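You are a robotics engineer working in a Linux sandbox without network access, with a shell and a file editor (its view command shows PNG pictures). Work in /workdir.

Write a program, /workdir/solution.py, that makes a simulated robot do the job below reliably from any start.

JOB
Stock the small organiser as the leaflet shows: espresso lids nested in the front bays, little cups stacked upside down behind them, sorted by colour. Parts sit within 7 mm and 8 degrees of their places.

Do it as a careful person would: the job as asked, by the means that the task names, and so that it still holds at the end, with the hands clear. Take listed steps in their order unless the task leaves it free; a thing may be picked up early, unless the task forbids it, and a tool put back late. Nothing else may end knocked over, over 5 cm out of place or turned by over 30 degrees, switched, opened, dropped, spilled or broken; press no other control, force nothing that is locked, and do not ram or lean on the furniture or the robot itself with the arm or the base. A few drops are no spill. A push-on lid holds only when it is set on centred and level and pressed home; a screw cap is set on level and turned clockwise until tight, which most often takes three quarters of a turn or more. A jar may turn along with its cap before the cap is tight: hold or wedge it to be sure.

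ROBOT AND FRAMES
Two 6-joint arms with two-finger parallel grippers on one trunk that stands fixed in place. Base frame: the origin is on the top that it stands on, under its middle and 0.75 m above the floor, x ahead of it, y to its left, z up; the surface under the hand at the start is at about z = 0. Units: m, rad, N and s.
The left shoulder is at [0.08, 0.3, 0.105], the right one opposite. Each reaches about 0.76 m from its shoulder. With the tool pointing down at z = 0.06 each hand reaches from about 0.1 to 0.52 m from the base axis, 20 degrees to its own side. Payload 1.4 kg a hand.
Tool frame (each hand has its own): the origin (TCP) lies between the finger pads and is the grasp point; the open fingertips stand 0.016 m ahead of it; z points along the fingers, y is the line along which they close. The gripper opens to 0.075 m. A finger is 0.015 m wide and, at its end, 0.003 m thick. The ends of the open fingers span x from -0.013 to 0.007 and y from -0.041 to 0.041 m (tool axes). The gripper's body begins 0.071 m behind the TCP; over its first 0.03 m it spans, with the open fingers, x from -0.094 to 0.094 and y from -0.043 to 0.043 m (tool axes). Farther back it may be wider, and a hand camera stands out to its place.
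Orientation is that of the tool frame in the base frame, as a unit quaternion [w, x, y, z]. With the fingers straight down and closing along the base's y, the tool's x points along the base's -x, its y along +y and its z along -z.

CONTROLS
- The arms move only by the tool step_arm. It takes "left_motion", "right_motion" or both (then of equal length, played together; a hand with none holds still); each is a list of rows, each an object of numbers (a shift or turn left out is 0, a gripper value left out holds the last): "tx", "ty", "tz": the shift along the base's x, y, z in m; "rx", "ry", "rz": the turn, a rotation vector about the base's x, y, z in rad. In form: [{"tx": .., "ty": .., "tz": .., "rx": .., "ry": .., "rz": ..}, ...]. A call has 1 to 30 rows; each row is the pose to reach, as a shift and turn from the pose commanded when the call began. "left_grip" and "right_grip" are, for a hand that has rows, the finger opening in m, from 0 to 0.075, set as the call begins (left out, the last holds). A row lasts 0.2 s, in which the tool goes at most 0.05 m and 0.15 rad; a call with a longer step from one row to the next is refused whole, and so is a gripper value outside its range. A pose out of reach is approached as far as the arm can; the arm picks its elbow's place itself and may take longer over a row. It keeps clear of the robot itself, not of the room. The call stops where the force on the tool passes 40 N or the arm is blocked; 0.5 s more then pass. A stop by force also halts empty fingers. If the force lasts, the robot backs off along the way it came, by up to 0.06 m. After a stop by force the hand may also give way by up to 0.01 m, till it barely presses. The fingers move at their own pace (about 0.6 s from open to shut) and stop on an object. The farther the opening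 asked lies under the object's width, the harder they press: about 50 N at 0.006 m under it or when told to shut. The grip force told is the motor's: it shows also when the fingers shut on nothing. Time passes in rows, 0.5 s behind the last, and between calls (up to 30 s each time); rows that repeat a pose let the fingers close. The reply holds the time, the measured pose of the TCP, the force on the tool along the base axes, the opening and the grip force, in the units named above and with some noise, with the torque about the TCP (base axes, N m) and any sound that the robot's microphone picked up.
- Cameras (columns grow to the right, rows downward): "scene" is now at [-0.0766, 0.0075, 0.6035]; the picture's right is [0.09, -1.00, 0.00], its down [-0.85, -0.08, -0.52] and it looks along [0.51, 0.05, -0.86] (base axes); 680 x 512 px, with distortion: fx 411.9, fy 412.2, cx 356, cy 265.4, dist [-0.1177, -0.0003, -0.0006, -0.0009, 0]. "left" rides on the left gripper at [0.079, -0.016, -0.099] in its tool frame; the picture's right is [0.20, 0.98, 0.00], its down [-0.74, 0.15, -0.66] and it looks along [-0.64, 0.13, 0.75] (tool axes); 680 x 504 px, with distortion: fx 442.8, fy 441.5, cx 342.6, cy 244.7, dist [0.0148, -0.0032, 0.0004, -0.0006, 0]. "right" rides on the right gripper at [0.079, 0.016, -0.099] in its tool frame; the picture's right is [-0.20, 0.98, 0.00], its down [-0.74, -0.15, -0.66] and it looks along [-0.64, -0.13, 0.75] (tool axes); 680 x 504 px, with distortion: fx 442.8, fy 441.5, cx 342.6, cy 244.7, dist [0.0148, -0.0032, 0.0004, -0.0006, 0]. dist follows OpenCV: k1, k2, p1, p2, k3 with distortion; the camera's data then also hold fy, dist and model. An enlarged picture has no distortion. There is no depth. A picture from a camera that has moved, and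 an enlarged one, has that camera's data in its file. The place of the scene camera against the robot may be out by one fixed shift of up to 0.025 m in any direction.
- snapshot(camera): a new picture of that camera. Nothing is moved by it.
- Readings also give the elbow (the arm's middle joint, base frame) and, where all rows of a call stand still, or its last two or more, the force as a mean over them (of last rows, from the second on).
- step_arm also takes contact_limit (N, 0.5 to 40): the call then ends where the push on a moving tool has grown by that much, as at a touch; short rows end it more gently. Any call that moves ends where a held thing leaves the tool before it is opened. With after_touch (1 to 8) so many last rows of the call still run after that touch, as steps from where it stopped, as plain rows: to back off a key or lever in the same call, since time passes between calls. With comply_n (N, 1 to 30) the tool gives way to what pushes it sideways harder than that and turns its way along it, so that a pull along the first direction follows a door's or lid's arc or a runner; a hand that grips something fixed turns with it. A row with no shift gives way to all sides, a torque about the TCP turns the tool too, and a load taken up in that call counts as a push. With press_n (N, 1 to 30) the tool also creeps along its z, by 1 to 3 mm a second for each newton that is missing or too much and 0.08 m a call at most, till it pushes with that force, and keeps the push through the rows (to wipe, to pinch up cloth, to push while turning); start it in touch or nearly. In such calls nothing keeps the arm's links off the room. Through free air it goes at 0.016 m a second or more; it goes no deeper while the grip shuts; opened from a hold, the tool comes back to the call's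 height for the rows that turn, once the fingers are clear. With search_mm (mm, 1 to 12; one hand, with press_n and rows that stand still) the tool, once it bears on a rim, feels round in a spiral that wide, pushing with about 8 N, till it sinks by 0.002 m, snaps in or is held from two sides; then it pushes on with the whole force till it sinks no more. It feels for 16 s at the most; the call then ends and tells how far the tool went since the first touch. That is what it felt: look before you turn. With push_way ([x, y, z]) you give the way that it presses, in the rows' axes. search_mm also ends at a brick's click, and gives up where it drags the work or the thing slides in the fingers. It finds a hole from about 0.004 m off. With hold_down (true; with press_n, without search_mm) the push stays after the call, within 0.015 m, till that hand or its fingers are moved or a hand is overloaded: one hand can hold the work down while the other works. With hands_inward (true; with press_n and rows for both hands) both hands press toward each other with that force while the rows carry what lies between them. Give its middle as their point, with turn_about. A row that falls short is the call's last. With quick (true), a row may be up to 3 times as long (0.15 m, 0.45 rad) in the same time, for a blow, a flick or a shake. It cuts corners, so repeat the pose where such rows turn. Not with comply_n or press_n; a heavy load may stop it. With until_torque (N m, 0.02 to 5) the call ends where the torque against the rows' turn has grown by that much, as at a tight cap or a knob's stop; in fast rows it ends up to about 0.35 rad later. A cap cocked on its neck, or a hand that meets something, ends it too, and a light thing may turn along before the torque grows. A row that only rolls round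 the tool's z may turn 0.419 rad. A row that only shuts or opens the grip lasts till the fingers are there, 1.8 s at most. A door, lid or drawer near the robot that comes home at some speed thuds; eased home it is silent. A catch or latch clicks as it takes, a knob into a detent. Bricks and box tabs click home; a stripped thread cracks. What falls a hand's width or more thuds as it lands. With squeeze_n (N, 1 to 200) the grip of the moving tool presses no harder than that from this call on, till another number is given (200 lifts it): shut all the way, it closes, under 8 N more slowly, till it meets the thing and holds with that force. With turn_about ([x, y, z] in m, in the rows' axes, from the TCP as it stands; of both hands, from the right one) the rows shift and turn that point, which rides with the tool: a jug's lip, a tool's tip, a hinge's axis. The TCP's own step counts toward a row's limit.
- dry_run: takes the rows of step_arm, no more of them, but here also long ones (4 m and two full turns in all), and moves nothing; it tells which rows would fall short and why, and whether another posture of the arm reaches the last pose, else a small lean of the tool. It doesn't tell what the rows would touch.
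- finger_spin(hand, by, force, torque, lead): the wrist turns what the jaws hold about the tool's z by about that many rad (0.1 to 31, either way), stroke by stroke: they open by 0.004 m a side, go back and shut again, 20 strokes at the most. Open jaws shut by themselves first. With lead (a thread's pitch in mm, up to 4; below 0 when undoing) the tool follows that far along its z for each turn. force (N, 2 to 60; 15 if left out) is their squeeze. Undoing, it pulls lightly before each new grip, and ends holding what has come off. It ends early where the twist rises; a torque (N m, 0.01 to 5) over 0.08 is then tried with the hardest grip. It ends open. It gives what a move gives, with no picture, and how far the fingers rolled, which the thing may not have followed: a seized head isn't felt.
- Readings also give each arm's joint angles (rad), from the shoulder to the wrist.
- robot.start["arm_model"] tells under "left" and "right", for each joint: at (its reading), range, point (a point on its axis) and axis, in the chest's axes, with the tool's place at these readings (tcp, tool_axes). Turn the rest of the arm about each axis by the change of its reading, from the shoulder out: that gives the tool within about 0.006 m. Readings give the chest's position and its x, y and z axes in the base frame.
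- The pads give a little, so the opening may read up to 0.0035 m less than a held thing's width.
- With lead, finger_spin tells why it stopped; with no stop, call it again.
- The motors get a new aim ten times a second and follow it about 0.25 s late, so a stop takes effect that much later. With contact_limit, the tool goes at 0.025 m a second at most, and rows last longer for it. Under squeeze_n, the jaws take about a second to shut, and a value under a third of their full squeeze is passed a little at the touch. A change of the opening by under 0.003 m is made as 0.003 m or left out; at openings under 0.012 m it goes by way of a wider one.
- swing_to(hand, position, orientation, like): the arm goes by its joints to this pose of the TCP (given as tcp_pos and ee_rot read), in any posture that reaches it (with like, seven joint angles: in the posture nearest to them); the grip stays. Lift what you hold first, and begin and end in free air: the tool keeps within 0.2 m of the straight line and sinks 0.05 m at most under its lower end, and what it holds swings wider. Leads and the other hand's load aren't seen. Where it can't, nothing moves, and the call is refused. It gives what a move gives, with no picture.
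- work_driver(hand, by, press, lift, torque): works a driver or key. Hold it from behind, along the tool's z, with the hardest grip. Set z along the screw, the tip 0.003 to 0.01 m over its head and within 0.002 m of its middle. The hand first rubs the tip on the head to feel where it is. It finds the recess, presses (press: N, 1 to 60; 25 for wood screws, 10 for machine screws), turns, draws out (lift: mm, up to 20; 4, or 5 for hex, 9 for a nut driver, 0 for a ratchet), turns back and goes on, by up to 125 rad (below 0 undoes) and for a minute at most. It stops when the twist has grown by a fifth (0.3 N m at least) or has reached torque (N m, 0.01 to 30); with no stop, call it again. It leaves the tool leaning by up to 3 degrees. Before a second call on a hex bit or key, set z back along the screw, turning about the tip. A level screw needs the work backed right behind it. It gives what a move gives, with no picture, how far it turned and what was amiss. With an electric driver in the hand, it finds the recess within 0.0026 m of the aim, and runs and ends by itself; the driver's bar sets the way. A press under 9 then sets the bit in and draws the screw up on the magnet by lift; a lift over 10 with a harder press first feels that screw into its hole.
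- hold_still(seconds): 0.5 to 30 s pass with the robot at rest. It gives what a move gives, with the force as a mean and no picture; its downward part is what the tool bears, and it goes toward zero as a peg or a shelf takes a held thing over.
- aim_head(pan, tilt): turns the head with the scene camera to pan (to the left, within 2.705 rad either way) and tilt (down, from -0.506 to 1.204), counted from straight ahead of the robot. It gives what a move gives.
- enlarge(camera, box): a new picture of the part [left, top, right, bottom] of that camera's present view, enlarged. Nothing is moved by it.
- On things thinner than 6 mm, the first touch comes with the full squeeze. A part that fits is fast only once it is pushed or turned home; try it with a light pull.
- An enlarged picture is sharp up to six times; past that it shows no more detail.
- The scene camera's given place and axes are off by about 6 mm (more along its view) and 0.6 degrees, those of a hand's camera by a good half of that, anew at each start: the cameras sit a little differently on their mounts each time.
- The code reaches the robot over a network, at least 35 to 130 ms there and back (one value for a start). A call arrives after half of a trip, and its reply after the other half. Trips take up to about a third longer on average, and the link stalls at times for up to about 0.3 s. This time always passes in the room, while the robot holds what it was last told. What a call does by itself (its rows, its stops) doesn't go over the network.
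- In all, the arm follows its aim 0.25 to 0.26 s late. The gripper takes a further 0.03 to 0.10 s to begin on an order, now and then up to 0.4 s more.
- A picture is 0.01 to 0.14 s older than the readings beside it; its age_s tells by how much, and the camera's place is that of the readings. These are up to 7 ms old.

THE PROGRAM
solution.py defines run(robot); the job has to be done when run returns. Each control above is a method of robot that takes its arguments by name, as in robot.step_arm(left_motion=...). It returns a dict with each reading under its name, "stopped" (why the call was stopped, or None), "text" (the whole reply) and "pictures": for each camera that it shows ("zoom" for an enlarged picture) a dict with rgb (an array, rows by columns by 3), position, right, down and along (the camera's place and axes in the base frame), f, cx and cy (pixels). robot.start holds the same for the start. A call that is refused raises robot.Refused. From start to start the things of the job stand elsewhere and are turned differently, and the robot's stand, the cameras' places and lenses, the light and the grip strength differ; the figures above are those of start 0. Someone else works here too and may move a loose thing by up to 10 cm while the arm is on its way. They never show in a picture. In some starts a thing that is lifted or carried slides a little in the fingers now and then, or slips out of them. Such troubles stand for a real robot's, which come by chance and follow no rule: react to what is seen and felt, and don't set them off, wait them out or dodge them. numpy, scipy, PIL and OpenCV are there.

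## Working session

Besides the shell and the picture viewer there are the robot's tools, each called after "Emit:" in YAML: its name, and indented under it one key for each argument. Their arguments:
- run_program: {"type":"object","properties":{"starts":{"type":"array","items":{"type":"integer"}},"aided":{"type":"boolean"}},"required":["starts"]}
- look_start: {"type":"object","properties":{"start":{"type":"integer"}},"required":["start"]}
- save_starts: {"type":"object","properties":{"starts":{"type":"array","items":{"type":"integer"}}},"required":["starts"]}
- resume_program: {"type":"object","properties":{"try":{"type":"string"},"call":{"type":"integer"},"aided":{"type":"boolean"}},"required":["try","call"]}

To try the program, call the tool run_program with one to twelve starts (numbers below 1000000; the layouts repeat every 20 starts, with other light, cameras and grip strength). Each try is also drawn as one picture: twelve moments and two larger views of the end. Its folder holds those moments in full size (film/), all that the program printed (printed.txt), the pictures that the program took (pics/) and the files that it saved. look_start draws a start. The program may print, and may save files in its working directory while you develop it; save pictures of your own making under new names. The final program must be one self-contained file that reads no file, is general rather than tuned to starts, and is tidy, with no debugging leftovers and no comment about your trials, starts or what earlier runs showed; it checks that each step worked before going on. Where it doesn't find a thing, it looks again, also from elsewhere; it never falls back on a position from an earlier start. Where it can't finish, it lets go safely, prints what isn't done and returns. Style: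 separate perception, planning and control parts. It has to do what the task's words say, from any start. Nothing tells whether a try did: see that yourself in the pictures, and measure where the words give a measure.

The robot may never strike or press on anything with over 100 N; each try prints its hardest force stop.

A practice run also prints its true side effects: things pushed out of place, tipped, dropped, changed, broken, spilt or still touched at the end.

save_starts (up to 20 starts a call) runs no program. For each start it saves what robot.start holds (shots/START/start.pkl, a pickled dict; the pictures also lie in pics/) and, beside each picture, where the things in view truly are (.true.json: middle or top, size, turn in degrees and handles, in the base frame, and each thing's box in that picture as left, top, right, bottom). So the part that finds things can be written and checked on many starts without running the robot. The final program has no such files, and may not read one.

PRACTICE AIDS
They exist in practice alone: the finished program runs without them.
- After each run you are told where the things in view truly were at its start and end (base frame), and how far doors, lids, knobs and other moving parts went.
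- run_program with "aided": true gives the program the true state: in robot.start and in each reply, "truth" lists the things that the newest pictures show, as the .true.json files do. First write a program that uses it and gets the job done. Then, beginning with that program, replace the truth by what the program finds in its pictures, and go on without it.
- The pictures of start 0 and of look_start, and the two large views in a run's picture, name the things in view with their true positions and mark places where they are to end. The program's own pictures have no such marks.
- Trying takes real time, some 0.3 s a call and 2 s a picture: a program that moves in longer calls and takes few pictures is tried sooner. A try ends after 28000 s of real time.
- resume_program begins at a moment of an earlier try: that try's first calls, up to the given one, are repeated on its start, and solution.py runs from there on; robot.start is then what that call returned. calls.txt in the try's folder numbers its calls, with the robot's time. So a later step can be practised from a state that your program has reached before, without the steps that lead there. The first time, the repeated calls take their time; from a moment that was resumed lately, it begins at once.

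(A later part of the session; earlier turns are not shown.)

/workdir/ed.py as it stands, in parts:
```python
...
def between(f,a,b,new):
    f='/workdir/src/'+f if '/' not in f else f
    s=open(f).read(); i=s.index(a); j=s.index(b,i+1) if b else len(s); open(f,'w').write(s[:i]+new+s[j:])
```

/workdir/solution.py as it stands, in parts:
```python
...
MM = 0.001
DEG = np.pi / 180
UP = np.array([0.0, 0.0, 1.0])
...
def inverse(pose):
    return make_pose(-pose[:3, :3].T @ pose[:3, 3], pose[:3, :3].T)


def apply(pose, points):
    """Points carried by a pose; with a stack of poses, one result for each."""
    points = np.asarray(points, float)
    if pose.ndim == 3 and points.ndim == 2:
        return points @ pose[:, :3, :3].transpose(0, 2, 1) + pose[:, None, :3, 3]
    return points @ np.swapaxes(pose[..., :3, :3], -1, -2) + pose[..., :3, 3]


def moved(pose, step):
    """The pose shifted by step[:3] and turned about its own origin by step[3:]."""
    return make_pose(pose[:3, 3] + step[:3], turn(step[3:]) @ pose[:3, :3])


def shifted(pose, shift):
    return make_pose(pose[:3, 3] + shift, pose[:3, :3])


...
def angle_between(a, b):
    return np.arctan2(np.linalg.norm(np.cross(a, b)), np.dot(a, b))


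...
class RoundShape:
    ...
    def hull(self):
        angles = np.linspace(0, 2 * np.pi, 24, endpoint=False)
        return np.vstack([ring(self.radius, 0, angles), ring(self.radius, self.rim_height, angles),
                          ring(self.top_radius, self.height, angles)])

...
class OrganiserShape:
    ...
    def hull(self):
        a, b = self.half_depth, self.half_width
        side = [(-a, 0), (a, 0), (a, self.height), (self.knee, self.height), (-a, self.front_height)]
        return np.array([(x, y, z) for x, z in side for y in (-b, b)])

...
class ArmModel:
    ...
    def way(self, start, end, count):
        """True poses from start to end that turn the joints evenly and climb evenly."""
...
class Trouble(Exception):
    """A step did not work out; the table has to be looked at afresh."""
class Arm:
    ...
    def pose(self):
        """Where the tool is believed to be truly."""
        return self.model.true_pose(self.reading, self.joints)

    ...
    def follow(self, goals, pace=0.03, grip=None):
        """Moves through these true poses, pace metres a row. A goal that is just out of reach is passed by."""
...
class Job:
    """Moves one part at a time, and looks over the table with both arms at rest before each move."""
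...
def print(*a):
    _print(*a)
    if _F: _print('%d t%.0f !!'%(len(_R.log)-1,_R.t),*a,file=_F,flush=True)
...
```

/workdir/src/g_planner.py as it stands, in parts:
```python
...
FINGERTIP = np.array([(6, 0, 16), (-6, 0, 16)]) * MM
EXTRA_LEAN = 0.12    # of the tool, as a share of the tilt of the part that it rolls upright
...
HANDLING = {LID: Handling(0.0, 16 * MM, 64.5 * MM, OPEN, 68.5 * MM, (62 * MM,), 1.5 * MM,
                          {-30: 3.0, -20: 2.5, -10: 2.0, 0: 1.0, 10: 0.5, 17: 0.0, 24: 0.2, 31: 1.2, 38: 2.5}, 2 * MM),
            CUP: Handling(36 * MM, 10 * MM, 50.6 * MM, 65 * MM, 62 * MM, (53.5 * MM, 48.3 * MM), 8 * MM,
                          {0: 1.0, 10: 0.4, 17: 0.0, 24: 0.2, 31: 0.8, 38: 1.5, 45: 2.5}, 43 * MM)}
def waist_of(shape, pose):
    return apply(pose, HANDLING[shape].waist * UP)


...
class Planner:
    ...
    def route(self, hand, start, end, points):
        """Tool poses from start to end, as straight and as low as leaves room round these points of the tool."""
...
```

```bash
cd /workdir; cat rec.py; cat /tmp/x_flip.py; cat ed.py dev.py pv.py state.py restore.py
```

```text
# ---- dev recording
import pickle as _pk, time as _tm
class Rec:
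    def __init__(s,robot):
        s._r=robot; s.start=robot.start; s.Refused=robot.Refused; s.log=[('start',{},robot.start)]; s.truth=robot.start.get('truth'); s.t=0
    def __getattr__(s,n):
        f=getattr(s._r,n)
        def g(**a):
            r=f(**a); s.log.append((n,a,r)); s.t=r.get('time_s',s.t)
            if r.get('truth'): s.truth=r['truth']
            return r
        return g
    def save(s): _pk.dump(s.log,open('log.pkl','wb'))
np.set_printoptions(precision=1,suppress=True,linewidth=200)
def md(d): return np.r_[d[:3]/MM,d[3:]/DEG]
_R=None; _F=None; _print=print
def print(*a):
    _print(*a)
    if _F: _print('%d t%.0f !!'%(len(_R.log)-1,_R.t),*a,file=_F,flush=True)
def log(tag,fit=None,err=None,arm=None,move=None,table=None,**k):
    o=['%d t%.0f'%(len(_R.log)-1,_R.t) if _R else '',tag]
    if fit is not None: o.append('s%.2f v%.2f'%(fit.support,fit.seen))
    if err is not None: o.append(str(md(err)))
    if arm is not None: o.append('gap %.1f/%.1f Fz %.1f'%(arm.gap/MM,arm.state[arm.name+'_grip_force'],arm.state[arm.name+'_force'][2]))
    if 'mark' in k: m=k.pop('mark'); o.append('mark '+('None' if m is None else '%.0f'%(m/DEG)))
    if move is not None:
        G=move.part.pose@move.grasp; Q=(move.target or move.part).pose@move.grasp; yaw=lambda G: np.arctan2(-G[0,1],G[1,1])/DEG
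        o.append('%s %s lean %.0f yaw %.0f -> %.0f %s cost %.1f'%(move.part,move.hand,np.arctan2(-move.grasp[2,0],-move.grasp[2,2])/DEG,yaw(G),yaw(Q),'UP world lean %.0f side %.0f'%(np.arctan2(-G[2,0],-G[2,2])/DEG,np.arcsin(G[2,1])/DEG) if move.target is None else 'BAY' if move.target.bay else move.target.pose[:2,3]/MM,move.cost))
    if table is not None:
        o.append('org %s %.1f loose %d all %s'%(table.organiser[:2,3]/MM,yaw_of(table.organiser)/DEG,len(table.loose),not table.lost()))
    if k: o.append(str(k))
    if tag in('SEAT','survey') and _R and _R.truth:
        T=_R.truth if isinstance(_R.truth,list) else _R.truth['things']
        org=[t for t in T if t['name']=='small organiser']
        if org and tag=='survey':
            O=upright((*org[0]['centre'][:2],0),(org[0]['yaw']+90)*DEG)
            for t in T:
                if t['name'] in('espresso lid','little paper cup'):
                    p=apply(inverse(O),t['centre'])/MM
                    if abs(p[0])<80 and abs(p[1])<101: o.append('\n      TRUE %s %s z %.0f yaw %.0f tilt %s'%(t['name'][-3:],np.array([p[0]-np.sign(p[0])*38.3,p[1]-np.sign(p[1])*49.5]),t['foot_top_z'][0]*1000,t['yaw']-org[0]['yaw'],t['tilt']))
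                    elif t['tilt']>3: o.append('\n      TRUE TIPPED %s'%t)
    _print(*o,file=_F,flush=True)
_run=run
def run(robot):
    global _R,_F
    _R=Rec(robot); _F=open('dev.txt','w')
    try: _run(_R)
    finally: _R.save()
def _truth(robot,arm,tag):
    r=robot.snapshot(camera=arm.name); T=r['truth']; T=T if isinstance(T,list) else T['things']; R=arm.pose
    L=[t for t in T if t['name'] in('espresso lid','little paper cup') and np.linalg.norm(np.array(t['centre'])-R[:3,3])<0.055]
    print(tag,'pose',R[:3,3]/MM,'lean %.1f'%(np.arctan2(-R[2,0],-R[2,2])/DEG),'F',arm.state[arm.name+'_force'],'gap',arm.gap,arm.state[arm.name+'_grip_force'],[(t['centre'],t['tilt'],t['foot_top_z']) for t in L],arm.state['stopped'],arm.state['text'].split('head pan')[1][22:])
def _prepare(job):
    for arm in job.arms.values(): job.withdraw(arm)
    while job.uncalibrated:
        job.survey(); job.next_step(); job.go_to_rest()
    job.survey()
def _upset(job,shape,colour=None,lean=-30,to=52):
    """turns a part over on a stage"""
    P=job.planner; leans=list(HANDLING[shape].leans); best=None
    stages=P._stages(shape,roomy=True)
    for part in [p for p in job.table.loose_in(None) if p.shape is shape and colour in(None,p.colour)]:
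        c=P._costs(shape,P.site_of(part),part)[:,:,leans.index(lean)]
        for pose,there in stages:
            t=there[:,:,-1 if to>0 else 0]
            for h in (0,1):
                tot=c[h].min()+t[h].min()
                if best is None or tot<best[0]: best=(tot,part,h,c[h].argmin(),pose,t[h].argmin())
    tot,part,h,y,pose,y2=best; print('upsetting',part,tot)
    move=Move(HANDS[h],part,GRASPS[shape][y,leans.index(lean)],Site(pose),0); job.pick(move); arm=job.arms[move.hand]
    tool=tool_pose(pose[:3,3],YAWS[y2],to*DEG); low=min(apply(tool@job.in_hand,shape.hull())[:,2].min(),apply(tool,gripper_points(OPEN))[:,2].min())
    tool=shifted(tool,(4*MM-low)*UP); job.travel(arm,shifted(tool,30*MM*UP)); job.way_out=arm.pose[2,3]+0.02; arm.descend(tool)
    arm.grip(OPEN); job.held=None; job.go_to_rest(); job.survey()
def sub(f,a,b,n=1):
    f='/workdir/src/'+f if '/' not in f else f
    s=open(f).read(); assert a in s,(f,a); open(f,'w').write(s.replace(a,b,n))
def between(f,a,b,new):
    f='/workdir/src/'+f if '/' not in f else f
    s=open(f).read(); i=s.index(a); j=s.index(b,i+1) if b else len(s); open(f,'w').write(s[:i]+new+s[j:])
import pickle, json, sys, glob, os, dataclasses
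exec(''.join(open(f).read() for f in sorted(glob.glob('/workdir/src/*.py'))))
def log(*a,**k): pass
from PIL import Image
from scipy.optimize import least_squares
np.set_printoptions(precision=2,suppress=True,linewidth=170)
def loadlog(d): return {n:e for n,e in pickle.load(open(f'/workdir/runs/{d}/log.pkl','rb')) if 'pic' in e}
def toolpose(e,h):
    q=e[h+'_ee_rot']; return make_pose(e[h+'_tcp_pos'],Rotation.from_quat([q[1],q[2],q[3],q[0]]).as_matrix())
def draw(view,items,gamma=0.7,scale=1):
    im=(255*(view.rgb/255)**gamma).astype(np.uint8)
    im[view.open==0]=(im[view.open==0]*0.6+np.array([0,0,70])).astype(np.uint8)
    im=cv2.resize(im,None,fx=scale,fy=scale,interpolation=cv2.INTER_CUBIC)
    for it in items:
        shape,pose=it[:2]; col=it[2] if len(it)>2 else (255,0,0)
        _,px,_=outline_in(view,shape,pose)
        for p in px:
            if np.abs(p).max()<3000: cv2.circle(im,tuple(np.rint(((p+0.5)*scale-0.5)*16).astype(int)),14,col,-1,cv2.LINE_AA,4)
    return im
def sheet(ims,out='/workdir/v/a.png',cols=3,scale=1.0):
    ims=[cv2.resize(i,None,fx=scale,fy=scale,interpolation=cv2.INTER_AREA) if scale!=1 else i for i in ims]
    w=max(i.shape[1] for i in ims); h=max(i.shape[0] for i in ims)
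    M=np.zeros((h*((len(ims)+cols-1)//cols),w*cols,3),np.uint8)
    for k,i in enumerate(ims): M[(k//cols)*h:(k//cols)*h+i.shape[0],(k%cols)*w:(k%cols)*w+i.shape[1]]=i
    Image.fromarray(M).save(out)
def label(im,t,at=(5,20),s=0.55):
    cv2.putText(im,t,at,0,s,(0,0,0),3); cv2.putText(im,t,at,0,s,(255,255,0),1); return im
def mmdeg(d): return np.r_[d[:3]/MM,d[3:]/DEG]
def nominal(h):
    s=1 if h=='right' else -1
    R=np.array([[-s*0.2030,0.9792,0],[-0.7384,-s*0.1531,-0.6569],[-0.6432,-s*0.1334,0.7540]]).T
    return make_pose([0.079,s*0.0162,-0.0996],Rotation.from_matrix(R).as_matrix())
U=np.array([MM,MM,MM,DEG,DEG,DEG])
def shapefit(items,mk,v,vsig,iters=4,reach=3):
    """items: [view,arg,key,pose,prior,sig]; joint GN on shape + pose per key"""
    v0=v.copy(); keys=sorted({i[2] for i in items}); poses={i[2]:i[3] for i in items}; pri={i[2]:(i[4],i[5]) for i in items}
    n=len(v)
    for it in range(iters):
        N=n+6*len(keys); H=np.zeros((N,N)); g=np.zeros(N); rs=[]
        for view,arg,key,*_ in items:
            pose=poses[key]; pts,px,nr=outline_in(view,mk(v,arg),pose)
            off,stg=edges_across(view,px,nr,reach); w=stg*np.exp(-0.5*(off/(reach*0.6))**2); k=w.argmax(1); ar=np.arange(len(k))
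            r=off[ar,k]; W=((w.max(1)>0.3)&view.shows(px))/(1+(r/1.0)**2)/4
            J=np.zeros((len(r),N))
            for j in range(n):
                for e in (1e-3,-1e-3,1e-5):
                    v2=v.copy(); v2[j]+=e; p2=outline_in(view,mk(v2,arg),pose)[1]
                    if p2.shape==px.shape and np.abs(p2-px).max()<1: J[:,j]=((p2-px)*nr).sum(1)/e; break
            o=n+6*keys.index(key)
            for j in range(6):
                d=np.zeros(6); d[j]=1e-3*U[j]
                J[:,o+j]=((view.project(apply(moved(pose,d)@inverse(pose),pts))-px)*nr).sum(1)/1e-3
            H+=J.T@(J*W[:,None]); g+=J.T@(W*r); rs.append(r[W>0])
        H[:n,:n]+=np.diag(1/vsig**2); g[:n]+=(v0-v)/vsig**2
        for k in keys:
            o=n+6*keys.index(k); s=np.array(pri[k][1]); H[o:o+6,o:o+6]+=np.diag(1/s**2); g[o:o+6]+=mmdeg(difference(pri[k][0],poses[k]))/s**2
        d=np.linalg.solve(H,g); v=v+d[:n]
        for k in keys: o=n+6*keys.index(k); poses[k]=moved(poses[k],d[o:o+6]*U)
    print(v,'+-',np.sqrt(np.diag(np.linalg.inv(H))[:n]),'res',np.median(np.abs(np.concatenate(rs))),len(np.concatenate(rs)))
    return v,poses
class Replay:
    class Refused(Exception): pass
    def __init__(s,d):
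        s.rec=pickle.load(open(glob.glob(f'/workdir/runs/{d}*/log.pkl')[0],'rb')); s.start=s.rec[0][2]; s.k=0
    def __getattr__(s,n):
        def g(**a):
            s.k+=1
            if s.k>=len(s.rec): raise SystemExit('end of log')
            assert s.rec[s.k][0]==n,(s.k,n,s.rec[s.k][0])
            return s.rec[s.k][2]
        return g
from dev import *
# pv.py run cols scale gamma call call ...   (pictures by call index; a-b ranges take all hand pictures)
d=glob.glob('runs/'+sys.argv[1])[0]; rec=pickle.load(open(d+'/log.pkl','rb')); ims=[]
for a in sys.argv[5:]:
    ks=range(int(a.split('-')[0]),int(a.split('-')[1])+1) if '-' in a else [int(a)]
    for k in ks:
        if k<len(rec):
            for n,p in (rec[k][2].get('pictures') or {}).items():
                if '-' in a and n not in HANDS: continue
                ims.append(label(np.ascontiguousarray((255*(np.asarray(p['rgb'])/255)**float(sys.argv[4])).astype(np.uint8)),'%d %s'%(k,n),(5,30),1.0))
sheet(ims,cols=int(sys.argv[2]),scale=float(sys.argv[3]))
# state.py solution run call... : replays a run with the program that made it; dumps the Job's state before those calls' successors
import sys,pickle,glob,os
src=open(sys.argv[1]).read(); os.makedirs('/tmp/rp',exist_ok=True); d=sys.argv[2]; calls=sorted(map(int,sys.argv[3:]))
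G={'__name__':'__main__'}; exec(src,G); J=[]
_i=G['Job'].__init__
def init(s,r): J.append(s); _i(s,r)
G['Job'].__init__=init
def dump(k,rec):
    j=J[0]; t=j.table; P=lambda p:(p.shape.name,p.colour,p.pose)
    wide=[(i,r['pictures']['scene']) for i,(n,a,r) in enumerate(rec[:k+1]) if n=='snapshot' and a['camera']=='scene']
    S=dict(organiser=t.organiser,fixtures=list(t.fixtures.values()),loose=[P(p) for p in t.loose],stocked=[[P(p) for p in t.stocked[b]] for b in G['LEAFLET']],clutter=t.clutter,
      aim=j.surveyor.aim,lift=j.surveyor.lift,twist=j.surveyor.twist,wide=wide[-1][1],start=rec[0][2],arms={h:(a.model.errors,a.model.spread,a.mount) for h,a in j.arms.items()},
      away=j.away and j.away.name,held=j.held and (j.held.hand,P(j.held.part),j.held.grasp),in_hand=j.in_hand,way_out=j.way_out,reply=rec[k][2])
    pickle.dump(S,open(f'/workdir/runs/{d}/state{k}.pkl','wb')); print('dumped',k,wide[-1][0],flush=True)
class Replay:
    class Refused(Exception): pass
    def __init__(s,d):
        s.rec=pickle.load(open(f'/workdir/runs/{d}/log.pkl','rb')); s.start=s.rec[0][2]; s.k=0
    def __getattr__(s,n):
        def g(**a):
            if s.k in calls: dump(s.k,s.rec)
            s.k+=1
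            if s.k>calls[-1] or s.k>=len(s.rec) or s.rec[s.k][0]!=n: raise SystemExit('end of log %d'%s.k)
            return s.rec[s.k][2]
        return g
G['Rec'].save=lambda s:0; os.chdir('/tmp/rp')
try: G['run'](Replay(d))
except SystemExit as e: print(e)


def restore(robot,S):
    """dev: a Job in a dumped state"""
    now=robot.start; robot.start=S['start']; job=Job(robot); robot.start=now
    SH={'lid':LID,'cup':CUP}; P=lambda p:Part(SH[p[0]],p[1],p[2]); t=job.table
    t.organiser,t.clutter=S['organiser'],S['clutter']; t.fixtures=dict(zip(t.fixtures,S['fixtures'])); t.loose=[P(p) for p in S['loose']]
    t.stocked={b:[P(p) for p in ps] for b,ps in zip(LEAFLET,S['stocked'])}
    s=job.surveyor; s.aim,s.lift,s.twist=S['aim'],S['lift'],S['twist']; s.before=s._view(S['wide'])
    for h,a in job.arms.items(): a.model.errors,a.model.spread,a.mount=S['arms'][h]; a.state=now; a.mount_measured=True
    job.uncalibrated=[]; job.away=S['away'] and job.arms[S['away']]; job.in_hand=S['in_hand']; job.way_out=S['way_out']
    job.held=S['held'] and Move(S['held'][0],P(S['held'][1]),S['held'][2],None,0)
    job.planner=Planner(t,{h:a.model for h,a in job.arms.items()},job.failures)
    return job
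```

```bash
cd /workdir; python - <<'E'
from ed import *
between('g_planner.py',"    tool, waist = pose @ grasp, HANDLING[shape].waist\n","def gripper_points",'''    tool, waist = pose @ grasp, HANDLING[shape].waist
    axis = (tool @ in_hand)[:3, 2]
    hinge = np.cross(UP, axis) / (np.linalg.norm(axis[:2]) + 1e-9)
    tilt, tipping = angle_between(UP, axis) / (1 + EXTRA_LEAN), np.arctan2(shape.radius, waist)
    tool, outward = moved(tool, np.r_[0, 0, 0, -EXTRA_LEAN * tilt * hinge]), np.cross(hinge, UP)
    # How far the fingers stand out over the rim's lowest point, before and after the roll.
    before, after = np.hypot(shape.radius, waist) * np.sin(np.array([tilt, 0.4 * tipping]) - tipping)
    tool = shifted(tool, pose[:3, 3] + (shape.radius + before) * outward - waist_of(shape, tool @ in_hand))
    lowest = min(apply(tool @ in_hand, shape.hull())[:, 2].min(), apply(tool, FINGERTIP)[:, 2].min())
    rolls = 0.4 * tipping < tilt < tipping + 35 * DEG
    return shifted(tool, (3 * MM - lowest) * UP), rolls * (after - before) * outward


''')
E
cat t58.py | head -30; python t58.py | head -20
cat > /tmp/x_drop.py <<'E'
_rng=None; _travel=Job.travel; _drops=[0]
def _tr(self,arm,goal):
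    global _rng
    if _rng is None: _rng=np.random.default_rng(int(abs(self.robot.start['left_tcp_pos'][0])*1e4)+7)
    if self.held and not self.held.part.fallen and self.held.target is not None and self.held.target.bay and _drops[0]<4 and _rng.random()<0.33:
        _drops[0]+=1
        lead=[arm.pose] if self.away is arm else arm.model.way(arm.pose,arm.model.gate,12)
        self.away=arm; path=[*lead,*self.route(arm,lead[-1],goal)]
        k=int(_rng.integers(len(lead)+1,len(path)+1)); arm.follow(path[:k]); g=HANDLING[self.held.part.shape].closing[-1]
        print('INJECT drop',self.held.part.colour,self.held.part.shape.name,'at',(arm.pose@self.in_hand)[:3,3]/MM,'in org',apply(inverse(self.table.organiser),(arm.pose@self.in_hand)[:3,3])/MM)
        for o in (g+0.012,g):
            self.robot.step_arm(**{arm.name+'_motion':[{'tx':0.0}]*2,arm.name+'_grip':min(o,0.075)})
        arm.state=self.robot.step_arm(**{arm.name+'_motion':[{'tx':0.0}]})
        raise Trouble('injected drop')
    _travel(self,arm,goal)
Job.travel=_tr
E
./build.sh dev /tmp/x_drop.py; cp solution.py /tmp/sol_025.py
```

```text
from dev import *
for shape,rel,g in ((LID,-130,-30),(LID,145,38),(LID,-60,-30),(LID,20,17),(CUP,-48,0),(CUP,60,45),(CUP,130,45)):
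    tool=tool_pose(HANDLING[shape].waist*UP,0,rel*DEG)@make_pose((0,0,-0.01)); ih=inverse(tool)
    t,s=rolling(shape,ih,make_pose((0.2,0,0)),grasp_pose(shape,0,g*DEG)); P=t@ih; h=apply(P,shape.hull())
    print(shape.name,rel,g,'tilt %.0f'%(np.arccos(P[2,2])/DEG),'axis',P[:3,2],'waist',waist_of(shape,P)/MM,'lowest',h[h[:,2].argmin()]/MM,'shift',s/MM,'grip low',apply(t,gripper_points(0.075))[:,2].min()/MM)
lid -130 -30 tilt 89 axis [-1.    0.    0.01] waist [165.91   0.    35.52] lowest [167.5   0.    3. ] shift [27.21 -0.   -0.  ] grip low 16.970859927392286
lid 145 38 tilt 96 axis [ 1.   0.  -0.1] waist [237.63   0.    35.54] lowest [236.48   0.     3.  ] shift [-30.75  -0.     0.  ] grip low 26.321822465422976
lid -60 -30 tilt 27 axis [-0.45  0.    0.89] waist [195.61   0.    19.43] lowest [167.5   0.    3. ] shift [-0.  0.  0.] grip low 11.125285527988241
lid 20 17 tilt 3 axis [0.05 0.   1.  ] waist [200.13   0.    10.51] lowest [232.5   0.    7. ] shift [0. 0. 0.] grip low 2.7022680671265653
cup -48 0 tilt 43 axis [-0.68  0.    0.73] waist [162.5    0.    55.54] lowest [169.1   0.    3. ] shift [25.93 -0.   -0.  ] grip low 49.02488646827202
cup 60 45 tilt 13 axis [0.23 0.   0.97] waist [210.8    0.    51.99] lowest [230.9   0.    3. ] shift [0. 0. 0.] grip low 42.77926379394352
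cup 130 45 tilt 76 axis [0.97 0.   0.24] waist [265.07   0.    43.45] lowest [230.9   0.    3. ] shift [-0. -0. -0.] grip low 30.02900237554669
2153 solution.py
```

Emit:
run_program:
  starts: [62,64,66,69]
  aided: true

```text
start 62: the program ran to its end; ended at 1164 s after 709 calls; force stops 0; side effects: none; picture: runs/025_start62/film.png
truly, at the start (base frame, m): small organiser middle [0.332, -0.075, 0.033], turned -90.0 degrees; little paper cup middle [0.45, -0.237, 0.031], turned -112.0 degrees; little paper cup middle [0.437, 0.183, 0.031], turned -45.0 degrees; little paper cup middle [0.442, 0.087, 0.031], turned -65.0 degrees; little paper cup middle [0.451, -0.358, 0.031], turned -2.0 degrees; espresso lid middle [0.24, -0.245, 0.008], turned -48.0 degrees; espresso lid middle [0.334, -0.325, 0.008], turned 16.0 degrees; espresso lid middle [0.339, 0.183, 0.008], turned 116.0 degrees; espresso lid middle [0.247, 0.09, 0.008], turned -161.0 degrees; espresso lid middle [0.345, 0.089, 0.008], turned -130.0 degrees; espresso lid middle [0.222, 0.199, 0.008], turned -29.0 degrees; espresso lid middle [0.349, -0.238, 0.008], turned 36.0 degrees; cup lid middle [0.346, 0.287, 0.041], turned 120.0 degrees; cup lid middle [0.346, 0.287, 0.035], turned 30.0 degrees; paper cup middle [0.526, 0.287, 0.157], turned 157.0 degrees; paper cup middle [0.526, 0.287, 0.173], turned 112.0 degrees
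truly, at the end (base frame, m): small organiser middle [0.332, -0.075, 0.033], turned -90.0 degrees; little paper cup middle [0.37, -0.026, 0.059], turned 91.0 degrees; little paper cup middle [0.37, -0.026, 0.071], turned -89.0 degrees; little paper cup middle [0.369, -0.126, 0.071], turned -90.0 degrees; little paper cup middle [0.369, -0.126, 0.059], turned 90.0 degrees; espresso lid middle [0.294, -0.124, 0.019], turned -90.0 degrees; espresso lid middle [0.294, -0.124, 0.024], turned -90.0 degrees; espresso lid middle [0.294, -0.124, 0.029], turned -90.0 degrees; espresso lid middle [0.295, -0.124, 0.014], turned -90.0 degrees; espresso lid middle [0.294, -0.026, 0.019], turned -90.0 degrees; espresso lid middle [0.295, -0.025, 0.014], turned -90.0 degrees; espresso lid middle [0.294, -0.025, 0.024], turned -90.0 degrees; sponge middle [0.035, -0.57, 0.016]; teaspoon middle [0.155, -0.6, 0.007], turned -82.0 degrees; cup lid middle [0.265, -0.55, 0.009], turned -60.0 degrees; cup lid middle [0.265, -0.425, 0.009], turned 10.0 degrees
INJECT drop white cup at [ 396.5 -172.4  100. ] in org [  67.8 -106.8  100. ]
Trying again, because injected drop.
Drawing back again, because the white cup is not in the hand.
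INJECT drop brown cup at [228.7 -43.7  78.5] in org [-101.4   20.1   78.5]
Trying again, because injected drop.
Drawing back again, because the brown cup is not in the hand.
INJECT drop black lid at [ 303.5 -246.6   94.5] in org [ -24.3 -182.    94.5]
Trying again, because injected drop.
Drawing back again, because the black lid is not in the hand.
INJECT drop white lid at [245.6  -9.8  70.5] in org [-84.9  54.2  70.5]
Trying again, because injected drop.
Drawing back again, because the white lid is not in the hand.

start 64: the program ran to its end; ended at 1748 s after 670 calls; force stops 0; side effects: small cup white broken; picture: runs/025_start64/film.png
truly, at the start (base frame, m): small organiser middle [0.358, -0.075, 0.033], turned -91.0 degrees; little paper cup middle [0.447, -0.238, 0.031], turned -115.0 degrees; little paper cup middle [0.437, 0.183, 0.031], turned -45.0 degrees; little paper cup middle [0.442, 0.087, 0.031], turned -65.0 degrees; little paper cup middle [0.432, -0.364, 0.031], turned 21.0 degrees; espresso lid middle [0.237, -0.27, 0.008], turned -42.0 degrees; espresso lid middle [0.332, -0.33, 0.008], turned 33.0 degrees; espresso lid middle [0.339, 0.183, 0.008], turned 116.0 degrees; espresso lid middle [0.247, 0.09, 0.008], turned -161.0 degrees; espresso lid middle [0.345, 0.089, 0.008], turned -130.0 degrees; espresso lid middle [0.233, 0.186, 0.008], turned -42.0 degrees; espresso lid middle [0.349, -0.238, 0.008], turned 36.0 degrees; cup lid middle [0.346, 0.287, 0.041], turned 120.0 degrees; cup lid middle [0.346, 0.287, 0.035], turned 30.0 degrees; paper cup middle [0.526, 0.287, 0.157], turned 157.0 degrees; paper cup middle [0.526, 0.287, 0.173], turned 112.0 degrees
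truly, at the end (base frame, m): small organiser middle [0.358, -0.075, 0.033], turned -91.0 degrees; little paper cup middle [0.136, -0.134, 0.025], turned 168.0 degrees; little paper cup middle [0.397, -0.026, 0.059], turned 88.0 degrees; little paper cup middle [0.442, 0.087, 0.031], turned -65.0 degrees; little paper cup middle [0.432, -0.364, 0.031], turned 21.0 degrees; espresso lid middle [0.237, -0.27, 0.008], turned -42.0 degrees; espresso lid middle [0.332, -0.33, 0.008], turned 33.0 degrees; espresso lid middle [0.339, 0.183, 0.008], turned 116.0 degrees; espresso lid middle [0.247, 0.09, 0.008], turned -161.0 degrees; espresso lid middle [0.345, 0.089, 0.008], turned -130.0 degrees; espresso lid middle [0.233, 0.186, 0.008], turned -42.0 degrees; espresso lid middle [0.349, -0.238, 0.008], turned 36.0 degrees; sponge middle [0.035, -0.57, 0.016]; cup lid middle [0.265, -0.425, 0.009], turned 10.0 degrees; teaspoon middle [0.155, -0.6, 0.007], turned -82.0 degrees; cup lid middle [0.265, -0.55, 0.009], turned -60.0 degrees
INJECT drop white cup at [ 374.6 -142.3   97.1] in org [ 11.7 -52.8  97.1]
Trying again, because injected drop.
Drawing back again, because the white cup is not in the hand.
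INJECT drop white cup at [317.7 -14.6  81.5] in org [-48.8  73.4  81.5]
Trying again, because injected drop.
Drawing back again, because the white cup is not in the hand.
Trying again, because the white cup has slid in the fingers.
Trying again, because the white cup is not in the hand.
Trying again, because the white cup is not in the hand.
Trying again, because none of the white cups can be found or reached.
Trying again, because none of the white cups can be found or reached.
Trying again, because none of the white cups can be found or reached.
Trying again, because none of the white cups can be found or reached.
Trying again, because none of the white cups can be found or reached.
Trying again, because none of the white cups can be found or reached.
Trying again, because none of the white cups can be found or reached.
Not done: 1 of the white cups not in place.
Not done: 2 of the brown cups not in place.
Not done: 4 of the black lids not in place.
Not done: 3 of the white lids not in place.

start 66: the program ran to its end; ended at 2026 s after 754 calls; force stops 0; side effects: none; picture: runs/025_start66/film.png
truly, at the start (base frame, m): small organiser middle [0.282, -0.075, 0.033], turned -90.0 degrees; little paper cup middle [0.397, -0.238, 0.031], turned -115.0 degrees; little paper cup middle [0.387, 0.183, 0.031], turned -45.0 degrees; little paper cup middle [0.392, 0.087, 0.031], turned -65.0 degrees; little paper cup middle [0.436, -0.346, 0.031], turned 5.0 degrees; espresso lid middle [0.174, -0.273, 0.008], turned -44.0 degrees; espresso lid middle [0.335, -0.345, 0.008], turned 27.0 degrees; espresso lid middle [0.289, 0.183, 0.008], turned 116.0 degrees; espresso lid middle [0.197, 0.09, 0.008], turned -161.0 degrees; espresso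 lid middle [0.295, 0.089, 0.008], turned -130.0 degrees; espresso lid middle [0.193, 0.191, 0.008], turned -49.0 degrees; espresso lid middle [0.299, -0.238, 0.008], turned 36.0 degrees; cup lid middle [0.296, 0.287, 0.041], turned 120.0 degrees; cup lid middle [0.296, 0.287, 0.035], turned 30.0 degrees; cup lid middle [0.296, 0.287, 0.029], turned -60.0 degrees; cup organiser middle [0.385, 0.358, 0.068], turned -90.0 degrees
truly, at the end (base frame, m): small organiser middle [0.282, -0.085, 0.033], turned -86.0 degrees; little paper cup middle [0.316, -0.03, 0.059], turned 97.0 degrees; little paper cup middle [0.316, -0.03, 0.071], turned -83.0 degrees; little paper cup middle [0.326, -0.131, 0.071], turned -86.0 degrees; little paper cup middle [0.325, -0.131, 0.059], turned 94.0 degrees; espresso lid middle [0.174, -0.273, 0.008], turned -44.0 degrees; espresso lid middle [0.246, -0.139, 0.014], turned -85.0 degrees; espresso lid middle [0.289, 0.183, 0.008], turned 116.0 degrees; espresso lid middle [0.24, -0.028, 0.014], turned 67.0 degrees; espresso lid middle [0.295, 0.089, 0.008], turned -130.0 degrees; espresso lid middle [0.193, 0.191, 0.008], turned -49.0 degrees; espresso lid middle [0.299, -0.238, 0.008], turned 36.0 degrees; cup lid middle [0.215, -0.55, 0.009], turned -60.0 degrees; cup lid middle [0.215, -0.425, 0.009], turned 10.0 degrees; teaspoon middle [0.105, -0.6, 0.007], turned -82.0 degrees; sponge middle [-0.015, -0.57, 0.016]
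INJECT drop white cup at [ 348.3 -192.6  100.3] in org [  84.5 -125.4  100.3]
Trying again, because injected drop.
Drawing back again, because the white cup is not in the hand.
Trying again, because the white cup at (0.129, 0.015) is turned otherwise than it seemed.
The white cup at (0.297, -0.018) does not sit well.
The white cup at (0.298, -0.018) does not sit well.
Trying again, because the white cup has slid in the fingers.
The white cup at (0.297, -0.017) does not sit well.
Trying again, because the white cup has slid in the fingers.
INJECT drop black lid at [178.   38.2  77.4] in org [-83.6 106.9  77.4]
Trying again, because injected drop.
Drawing back again, because the black lid is not in the hand.
INJECT drop black lid at [224.8 -55.1 124.9] in org [-37.7  13.2 124.9]
Trying again, because injected drop.
Drawing back again, because the black lid is not in the hand.
Trying again, because the black lid at (0.225, -0.004) is not there.
The white cup at (0.295, -0.024) does not sit well.
Trying again, because the black lid is not in the hand.
The white cup at (0.295, -0.024) does not sit well.
The white cup at (0.295, -0.023) does not sit well.
Trying again, because the black lid at (0.429, -0.181) is not there.
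Trying again, because the black lid at (0.443, -0.179) is not there.
Trying again, because the black lid at (0.429, -0.184) is not there.
Trying again, because the black lid at (0.443, -0.177) is not there.
Trying again, because the black lid at (0.429, -0.181) is not there.
Trying again, because the black lid at (0.429, -0.181) is not there.
Trying again, because the black lid at (0.429, -0.177) is not there.
Not done: 3 of the black lids not in place.
Not done: 3 of the white lids not in place.

start 69: the program ran to its end; ended at 1569 s after 869 calls; force stops 0; side effects: none; picture: runs/025_start69/film.png
truly, at the start (base frame, m): small organiser middle [0.332, -0.075, 0.033], turned -90.0 degrees; little paper cup middle [0.45, -0.239, 0.031], turned -112.0 degrees; little paper cup middle [0.437, 0.183, 0.031], turned -45.0 degrees; little paper cup middle [0.455, 0.085, 0.031], turned -70.0 degrees; little paper cup middle [0.483, -0.346, 0.031], turned 3.0 degrees; espresso lid middle [0.227, -0.276, 0.008], turned -51.0 degrees; espresso lid middle [0.349, -0.323, 0.008], turned 9.0 degrees; espresso lid middle [0.339, 0.183, 0.008], turned 116.0 degrees; espresso lid middle [0.232, 0.085, 0.008], turned -155.0 degrees; espresso lid middle [0.345, 0.089, 0.008], turned -130.0 degrees; espresso lid middle [0.232, 0.185, 0.008], turned -44.0 degrees; espresso lid middle [0.349, -0.238, 0.008], turned 36.0 degrees; cup lid middle [0.346, 0.287, 0.041], turned 120.0 degrees; cup lid middle [0.346, 0.287, 0.035], turned 30.0 degrees; paper cup middle [0.526, 0.287, 0.157], turned 157.0 degrees; paper cup middle [0.526, 0.287, 0.173], turned 112.0 degrees
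truly, at the end (base frame, m): small organiser middle [0.332, -0.075, 0.033], turned -90.0 degrees; little paper cup middle [0.368, -0.025, 0.059], turned -90.0 degrees; little paper cup middle [0.368, -0.025, 0.071], turned 90.0 degrees; little paper cup middle [0.369, -0.126, 0.071], turned -91.0 degrees; little paper cup middle [0.369, -0.126, 0.059], turned 89.0 degrees; espresso lid middle [0.293, -0.125, 0.019], turned -89.0 degrees; espresso lid middle [0.292, -0.124, 0.024], turned -90.0 degrees; espresso lid middle [0.292, -0.124, 0.029], turned -90.0 degrees; espresso lid middle [0.293, -0.124, 0.014], turned -90.0 degrees; espresso lid middle [0.295, -0.026, 0.019], turned -89.0 degrees; espresso lid middle [0.296, -0.025, 0.014], turned -91.0 degrees; espresso lid middle [0.295, -0.026, 0.024], turned -89.0 degrees; sponge middle [0.035, -0.57, 0.016]; teaspoon middle [0.155, -0.6, 0.007], turned -82.0 degrees; cup lid middle [0.265, -0.425, 0.009], turned 10.0 degrees; cup lid middle [0.265, -0.55, 0.009], turned -60.0 degrees
INJECT drop black lid at [242.3 -53.3  72.2] in org [-87.4  12.5  72.2]
Trying again, because injected drop.
Drawing back again, because the black lid is not in the hand.
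INJECT drop black lid at [234.  -77.7  71.9] in org [-96.  -11.8  71.9]
Trying again, because injected drop.
Drawing back again, because the black lid is not in the hand.
Trying again, because the black lid is not in the hand.
INJECT drop white lid at [267.   -9.5  94. ] in org [-62.3  56.1  94. ]
Trying again, because injected drop.
Drawing back again, because the white lid is not in the hand.
The white lid at (0.289, -0.011) does not sit well.
```

```bash
cd /workdir; for s in 62 69; do echo == $s; grep -n '!!\|held?\|fallen\|sight\|drag\|UP' runs/025_start$s/dev.txt | cut -c1-230; done
```

```text
== 62
27:43 t71 !! INJECT drop white cup at [ 396.5 -172.4  100. ] in org [  67.8 -106.8  100. ]
28:46 t74 !! Trying again, because injected drop.
29:47 t74 held? s0.20 v0.78 [ 6.2 -4.9  7.2  3.  -0.7  0.1] gap 48.3/0.0 Fz 0.8 mark None
30:47 t74 !! Drawing back again, because the white cup is not in the hand.
32:52 t81 fallen s0.57 v1.00 {'merit': 0.57, 'shape': 'cup', 'at': array([ 407.5, -203.4,   26. ]), 'tilt': 98, 'low': -1}
35:52 t81 MOVE white cup at (0.396, -0.175) right lean 85 yaw -68 -> -68 UP world lean -13 side -0 cost 6.0
36:55 t117 sight s0.72 v1.00 [-3.  -1.5 -3.  -0.4 -0.3  0.7]
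37:58 t121 sight s0.74 v1.00 [ 0.7  0.6  0.3 -0.3 -0.2  0.7]
52:77 t156 drag gap 48.2/1.1 Fz 0.6 {'rest': array([ 0.2,  0.5, 23.8]), 'F': [-0.7, 0.3, 0.6]}
55:85 t166 fallen s0.36 v1.00 {'merit': 0.36, 'shape': 'cup', 'at': array([129.8,  97.4,  31.6]), 'tilt': 0, 'low': 0}
56:85 t166 fallen s0.44 v1.00 {'merit': np.float32(0.14), 'shape': 'cup', 'at': array([ 230.6, -378.9,   35.1]), 'tilt': 180, 'low': 4}
189:228 t379 !! INJECT drop brown cup at [228.7 -43.7  78.5] in org [-101.4   20.1   78.5]
190:231 t382 !! Trying again, because injected drop.
191:232 t382 held? s0.14 v0.73 [ 1.1  2.2  2.7  0.4 -1.8 -0.2] gap 48.2/0.0 Fz -0.6 mark None
192:232 t382 !! Drawing back again, because the brown cup is not in the hand.
194:236 t387 fallen s0.62 v1.00 {'merit': 0.62, 'shape': 'cup', 'at': array([139.6,  -3.9,  26.7]), 'tilt': 179, 'low': -5}
200:236 t387 MOVE brown cup at (0.138, -0.004) left lean 140 yaw 50 -> 50 UP world lean -40 side 0 cost 22.8
201:239 t401 sight s0.71 v1.00 [-0.4  0.9  0.3  0.1  1.2  0. ]
202:242 t403 sight s0.61 v0.82 [ 0.9  1.   0.4 -0.5 -1.6  0. ]
225:266 t442 fallen s0.82 v1.00 {'merit': 0.82, 'shape': 'cup', 'at': array([ 128.6, -123.2,   22.5]), 'tilt': 98, 'low': -4}
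231:266 t442 MOVE brown cup at (0.128, -0.092) right lean -75 yaw 92 -> 92 UP world lean 23 side 20 cost 16.9
232:269 t454 sight s0.80 v1.00 [-3.6 -1.5 -2.6  1.4 -0.  -0. ]
233:271 t455 sight s0.84 v0.95 [ 1.5 -0.1  1.8 -0.7 -0.1  0.9]
255:289 t484 drag gap 48.4/2.4 Fz -0.4 {'rest': array([ 0.4,  4.3, 22.1]), 'F': [0.2, -0.2, -0.4]}
258:295 t492 fallen s0.92 v1.00 {'merit': 0.92, 'shape': 'cup', 'at': array([133.5, -53.9,  29.8]), 'tilt': 0, 'low': -1}
395:410 t670 !! INJECT drop black lid at [ 303.5 -246.6   94.5] in org [ -24.3 -182.    94.5]
396:413 t673 !! Trying again, because injected drop.
397:414 t673 held? s0.12 v0.88 [-0.1  1.8  1.4 -0.5 -0.1  0. ] gap 62.0/0.0 Fz 0.5 mark None
398:414 t673 !! Drawing back again, because the black lid is not in the hand.
400:419 t678 fallen s0.67 v1.00 {'merit': 0.61, 'shape': 'lid', 'at': array([ 324.1, -232.7,    9.8]), 'tilt': 15, 'low': -6}
401:419 t678 fallen s0.16 v1.00 {'merit': np.float32(0.08), 'shape': 'cup', 'at': array([ 275.2, -273.9,   27.3]), 'tilt': 97, 'low': 0}
410:419 t678 MOVE black lid at (0.323, -0.231) right lean 15 yaw -2 -> -2 UP world lean 30 side -1 cost 2.1
411:422 t703 sight s0.81 v1.00 [-0.1 -1.8  1.1  2.9 -0.1  0.8]
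412:425 t706 sight s0.71 v1.00 [-1.3  2.3  0.4  3.2  0.2  0.8]
439:447 t740 fallen s0.71 v1.00 {'merit': 0.71, 'shape': 'lid', 'at': array([154.2,  18.6,   6.6]), 'tilt': 1, 'low': -2}
669:617 t999 !! INJECT drop white lid at [245.6  -9.8  70.5] in org [-84.9  54.2  70.5]
670:620 t1002 !! Trying again, because injected drop.
671:621 t1002 held? s0.18 v0.84 [ 0.3  0.1  2.5 -1.8  2.6 -0.2] gap 62.4/0.2 Fz 0.2 mark None
672:621 t1002 !! Drawing back again, because the white lid is not in the hand.
674:628 t1009 fallen s0.73 v1.00 {'merit': 0.67, 'shape': 'lid', 'at': array([241.6, -10.2,  29.6]), 'tilt': 59, 'low': -2}
675:628 t1009 fallen s0.07 v1.00 {'merit': np.float32(0.06), 'shape': 'cup', 'at': array([169. ,   3.6,  26.4]), 'tilt': 98, 'low': 0}
676:628 t1009 fallen s0.21 v1.00 {'merit': np.float32(-0.08), 'shape': 'cup', 'at': array([ 175.1, -390.5,   27. ]), 'tilt': 97, 'low': 0}
689:628 t1009 MOVE white lid at (0.247, -0.010) left lean 55 yaw -172 -> -172 UP world lean -3 side 14 cost 11.5
690:631 t1042 sight s0.78 v1.00 [-1.7 -0.7 -0.6 -0.2  0.5 -0.3]
691:634 t1044 sight s0.73 v0.98 [-0.5  0.7  0.7 -0.1 -0.4 -0.2]
696:640 t1050 held? s0.39 v0.86 [ 5.7 -0.2 -2.5 -0.9 -5.2 -1.6] gap 64.0/15.5 Fz -1.2 mark None
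697:641 t1050 held? s0.37 v0.85 [ 5.6 -0.5 -2.5 -0.9 -5.  -1.6] gap 64.0/15.5 Fz -1.2 mark None
720:648 t1068 held? s0.27 v0.79 [ 0.2  2.1  1.8  2.2  0.7 -0.5] gap 64.0/15.4 Fz 1.4 mark None
725:657 t1079 fallen s0.62 v1.00 {'merit': 0.62, 'shape': 'lid', 'at': array([357.2, 115.9,   9.8]), 'tilt': 1, 'low': 2}
== 69
57:88 t148 fallen s0.63 v1.00 {'merit': 0.57, 'shape': 'lid', 'at': array([359.9, 217.9,  40. ]), 'tilt': 68, 'low': 7}
58:88 t148 fallen s0.36 v1.00 {'merit': 0.36, 'shape': 'lid', 'at': array([127.7, -32.7,   5.2]), 'tilt': 179, 'low': -3}
59:88 t148 fallen s0.25 v1.00 {'merit': np.float32(0.21), 'shape': 'cup', 'at': array([450.5, 238.2,  26.3]), 'tilt': 98, 'low': 0}
133:176 t290 fallen s0.89 v1.00 {'merit': 0.89, 'shape': 'cup', 'at': array([127.7,  46.6,  30.6]), 'tilt': 0, 'low': -1}
134:176 t290 fallen s0.58 v1.00 {'merit': 0.52, 'shape': 'lid', 'at': array([516.6,  97.7,  24.3]), 'tilt': 135, 'low': 0}
135:176 t290 fallen s0.45 v1.00 {'merit': 0.39, 'shape': 'cup', 'at': array([372.7,  61.4, 116.2]), 'tilt': 46, 'low': 72}
188:227 t391 fallen s0.75 v1.00 {'merit': np.float32(0.74), 'shape': 'lid', 'at': array([232.9,  93.5,   4.6]), 'tilt': 1, 'low': -3}
265:293 t504 !! INJECT drop black lid at [242.3 -53.3  72.2] in org [-87.4  12.5  72.2]
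266:296 t507 !! Trying again, because injected drop.
267:297 t507 held? s0.13 v0.88 [-1.1 -0.3  0.4 -0.7  1.6  0. ] gap 62.4/0.1 Fz -0.4 mark None
268:297 t507 !! Drawing back again, because the black lid is not in the hand.
270:302 t512 fallen s0.68 v1.00 {'merit': 0.68, 'shape': 'lid', 'at': array([ 174. , -106. ,    4.2]), 'tilt': 180, 'low': -3}
271:302 t512 fallen s0.09 v1.00 {'merit': np.float32(0.03), 'shape': 'lid', 'at': array([209.3, 134.1,   7.7]), 'tilt': 0, 'low': 0}
279:302 t512 MOVE black lid at (0.173, -0.106) right lean 145 yaw -80 -> -80 UP world lean -35 side -0 cost 10.4
280:305 t531 sight s0.72 v1.00 [-2.2  1.5 -2.4  0.5  0.3 -0. ]
281:308 t534 sight s0.71 v1.00 [ 0.7 -1.8  0.2  2.  -0.   0. ]
306:325 t567 drag gap 64.3/18.8 Fz 2.1 {'rest': array([ -4.6, -22.8,   3.7]), 'F': [1.2, 2.1, 2.1]}
307:326 t571 drag gap 64.3/19.1 Fz 3.8 {'rest': array([-3.6, -7.7,  4.8]), 'F': [-0.6, 1.9, 3.8]}
310:333 t580 fallen s0.69 v1.00 {'merit': 0.69, 'shape': 'lid', 'at': array([139.4, 115.5,   4.7]), 'tilt': 180, 'low': -3}
318:333 t580 MOVE black lid at (0.138, 0.115) right lean -130 yaw 90 -> 90 UP world lean 50 side 0 cost 9.5
319:336 t593 sight s0.80 v1.00 [-2.   5.6  0.6  0.6 -0.2 -0. ]
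320:340 t597 sight s0.70 v1.00 [ 1.6 -2.7  1.4  0.5 -0.   0. ]
344:356 t628 drag gap 64.0/21.2 Fz 3.1 {'rest': array([  5.1, -10. ,   4.8]), 'F': [-1.4, -1.3, 3.1]}
345:357 t632 drag gap 64.0/21.5 Fz 4.4 {'rest': array([-1. , -3.3,  8.3]), 'F': [-0.2, -0.6, 4.4]}
348:364 t642 fallen s0.73 v1.00 {'merit': 0.73, 'shape': 'lid', 'at': array([126.1, 151.1,   4.6]), 'tilt': 1, 'low': -3}
435:444 t762 fallen s0.78 v1.00 {'merit': 0.78, 'shape': 'lid', 'at': array([132.3,  43.2,   3.3]), 'tilt': 1, 'low': -4}
436:444 t762 fallen s0.38 v1.00 {'merit': np.float32(0.17), 'shape': 'cup', 'at': array([102.5, 376.9,  23.8]), 'tilt': 98, 'low': -3}
437:444 t762 fallen s0.23 v1.00 {'merit': np.float32(0.02), 'shape': 'cup', 'at': array([113.3, 393.2,  26.3]), 'tilt': 98, 'low': 0}
438:444 t762 fallen s0.10 v1.00 {'merit': np.float32(-0.0), 'shape': 'cup', 'at': array([126.8, 179. ,  26.5]), 'tilt': 98, 'low': 0}
461:457 t791 !! INJECT drop black lid at [234.  -77.7  71.9] in org [-96.  -11.8  71.9]
462:460 t794 !! Trying again, because injected drop.
463:461 t794 held? s0.18 v0.86 [ 6.7 -1.4  1.8 -3.5  2.6 16.1] gap 62.1/0.1 Fz 1.0 mark 16
464:461 t794 !! Drawing back again, because the black lid is not in the hand.
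466:467 t802 fallen s0.64 v1.00 {'merit': 0.58, 'shape': 'lid', 'at': array([248.4, -65.8,  24.8]), 'tilt': 55, 'low': -6}
467:467 t802 fallen s0.07 v1.00 {'merit': np.float32(-0.07), 'shape': 'cup', 'at': array([86.8, 14.3, 26.7]), 'tilt': 97, 'low': 0}
476:467 t802 MOVE black lid at (0.252, -0.066) right lean 45 yaw 160 -> 160 UP world lean -7 side -22 cost 11.5
477:470 t827 sight s0.71 v1.00 [-0.9  1.9 -2.8  1.3  0.3  1.8]
478:474 t831 sight s0.75 v0.90 [-0.4 -1.2  2.2  1.2  0.1  1.7]
482:479 t837 held? s0.12 v0.79 [-0.4 -3.7 -0.4  1.8 -2.8  2.8] gap 62.1/0.0 Fz -1.3 mark None
483:479 t837 !! Trying again, because the black lid is not in the hand.
485:485 t846 fallen s0.56 v1.00 {'merit': 0.56, 'shape': 'lid', 'at': array([212.8, -64.4,   3.3]), 'tilt': 179, 'low': -5}
486:485 t846 fallen s0.08 v1.00 {'merit': np.float32(-0.09), 'shape': 'cup', 'at': array([85.2,  9.2, 26.7]), 'tilt': 97, 'low': 0}
495:485 t846 MOVE black lid at (0.211, -0.064) right lean -135 yaw 10 -> 10 UP world lean 44 side 0 cost 10.0
496:488 t870 sight s0.57 v1.00 [ 5.3  0.7 -1.6  0.6 -0.8 -0. ]
497:492 t874 sight s0.62 v1.00 [-0.4 -0.7  0.4  0.8 -1.8 -0. ]
522:508 t907 drag gap 64.0/21.6 Fz 5.0 {'rest': array([ 4.1, -8.6,  4.6]), 'F': [-1.6, 1.1, 5.0]}
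523:509 t911 drag gap 64.0/21.9 Fz 4.9 {'rest': array([ 0.9, -2.1,  4.6]), 'F': [-2.3, 1.2, 4.9]}
526:517 t922 fallen s0.70 v1.00 {'merit': 0.7, 'shape': 'lid', 'at': array([ 142.5, -103.9,    4.2]), 'tilt': 180, 'low': -3}
527:517 t922 fallen s0.28 v1.00 {'merit': np.float32(-0.03), 'shape': 'cup', 'at': array([ 200.3, -462. ,   28.3]), 'tilt': 95, 'low': 0}
536:517 t922 MOVE black lid at (0.141, -0.103) left lean -130 yaw -80 -> -80 UP world lean 50 side -0 cost 7.6
537:520 t940 sight s0.79 v1.00 [-1.9 -6.4  1.9 -0.1 -0.2 -0. ]
538:524 t944 sight s0.72 v1.00 [ 0.3  1.2  2.  -0.3 -0.1  0. ]
563:540 t977 drag gap 64.0/18.3 Fz 2.9 {'rest': array([1.8, 7.7, 7. ]), 'F': [-0.8, -0.2, 2.9]}
566:547 t987 fallen s0.78 v1.00 {'merit': 0.78, 'shape': 'lid', 'at': array([88.1, 16. ,  5.1]), 'tilt': 180, 'low': -2}
575:547 t987 MOVE black lid at (0.087, 0.016) right lean 150 yaw -10 -> -10 UP world lean -30 side -0 cost 10.7
576:550 t1002 sight s0.68 v1.00 [-4.5 -3.3  0.4 -0.3 -0.   0. ]
577:553 t1004 sight s0.66 v1.00 [ 1.3  0.2  0.7  0.8  1.8 -0. ]
603:570 t1035 drag gap 64.3/18.1 Fz 2.6 {'rest': array([ -6.4, -22.4,   2.3]), 'F': [0.5, 0.7, 2.6]}
604:571 t1038 drag gap 64.3/18.5 Fz 4.5 {'rest': array([-4.1, -8. ,  3.6]), 'F': [-0.1, 0.5, 4.5]}
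605:572 t1042 drag gap 64.3/18.7 Fz 4.8 {'rest': array([-1.2, -3.2,  4. ]), 'F': [0.7, 1.4, 4.8]}
608:579 t1052 fallen s0.70 v1.00 {'merit': 0.7, 'shape': 'lid', 'at': array([163.8, 105.4,   4.6]), 'tilt': 180, 'low': -3}
617:579 t1052 MOVE black lid at (0.163, 0.105) right lean -130 yaw 70 -> 70 UP world lean 50 side 0 cost 7.5
618:582 t1068 sight s0.80 v1.00 [1.2 6.2 1.3 1.1 0.3 0. ]
619:585 t1072 sight s0.68 v1.00 [-0.4 -3.   0.9  0.6 -0.1  0. ]
644:601 t1106 drag gap 64.3/20.6 Fz 3.0 {'rest': array([ 1.9, -5.7,  7. ]), 'F': [-1.4, 0.2, 3.0]}
647:608 t1117 fallen s0.76 v1.00 {'merit': 0.76, 'shape': 'lid', 'at': array([ 190.6, -167.2,    6.8]), 'tilt': 1, 'low': -1}
731:670 t1223 held? s0.39 v0.84 [ 0.5  1.2  2.5  1.3  0.5 -0. ] gap 64.0/17.0 Fz -0.8 mark None
834:751 t1358 !! INJECT drop white lid at [267.   -9.5  94. ] in org [-62.3  56.1  94. ]
835:754 t1361 !! Trying again, because injected drop.
836:755 t1361 held? s0.17 v0.88 [ 3.4 -5.  -0.8  3.9 -0.1  0.1] gap 62.4/0.1 Fz 0.0 mark None
837:755 t1361 !! Drawing back again, because the white lid is not in the hand.
839:761 t1368 fallen s0.65 v1.00 {'merit': np.float32(0.59), 'shape': 'lid', 'at': array([288.5, -11. ,  20.1]), 'tilt': 15, 'low': 5}
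840:761 t1368 fallen s0.44 v1.00 {'merit': np.float32(0.23), 'shape': 'cup', 'at': array([354.3,  65.2,  33.6]), 'tilt': 87, 'low': 1}
851:782 t1415 !! The white lid at (0.289, -0.011) does not sit well.
```

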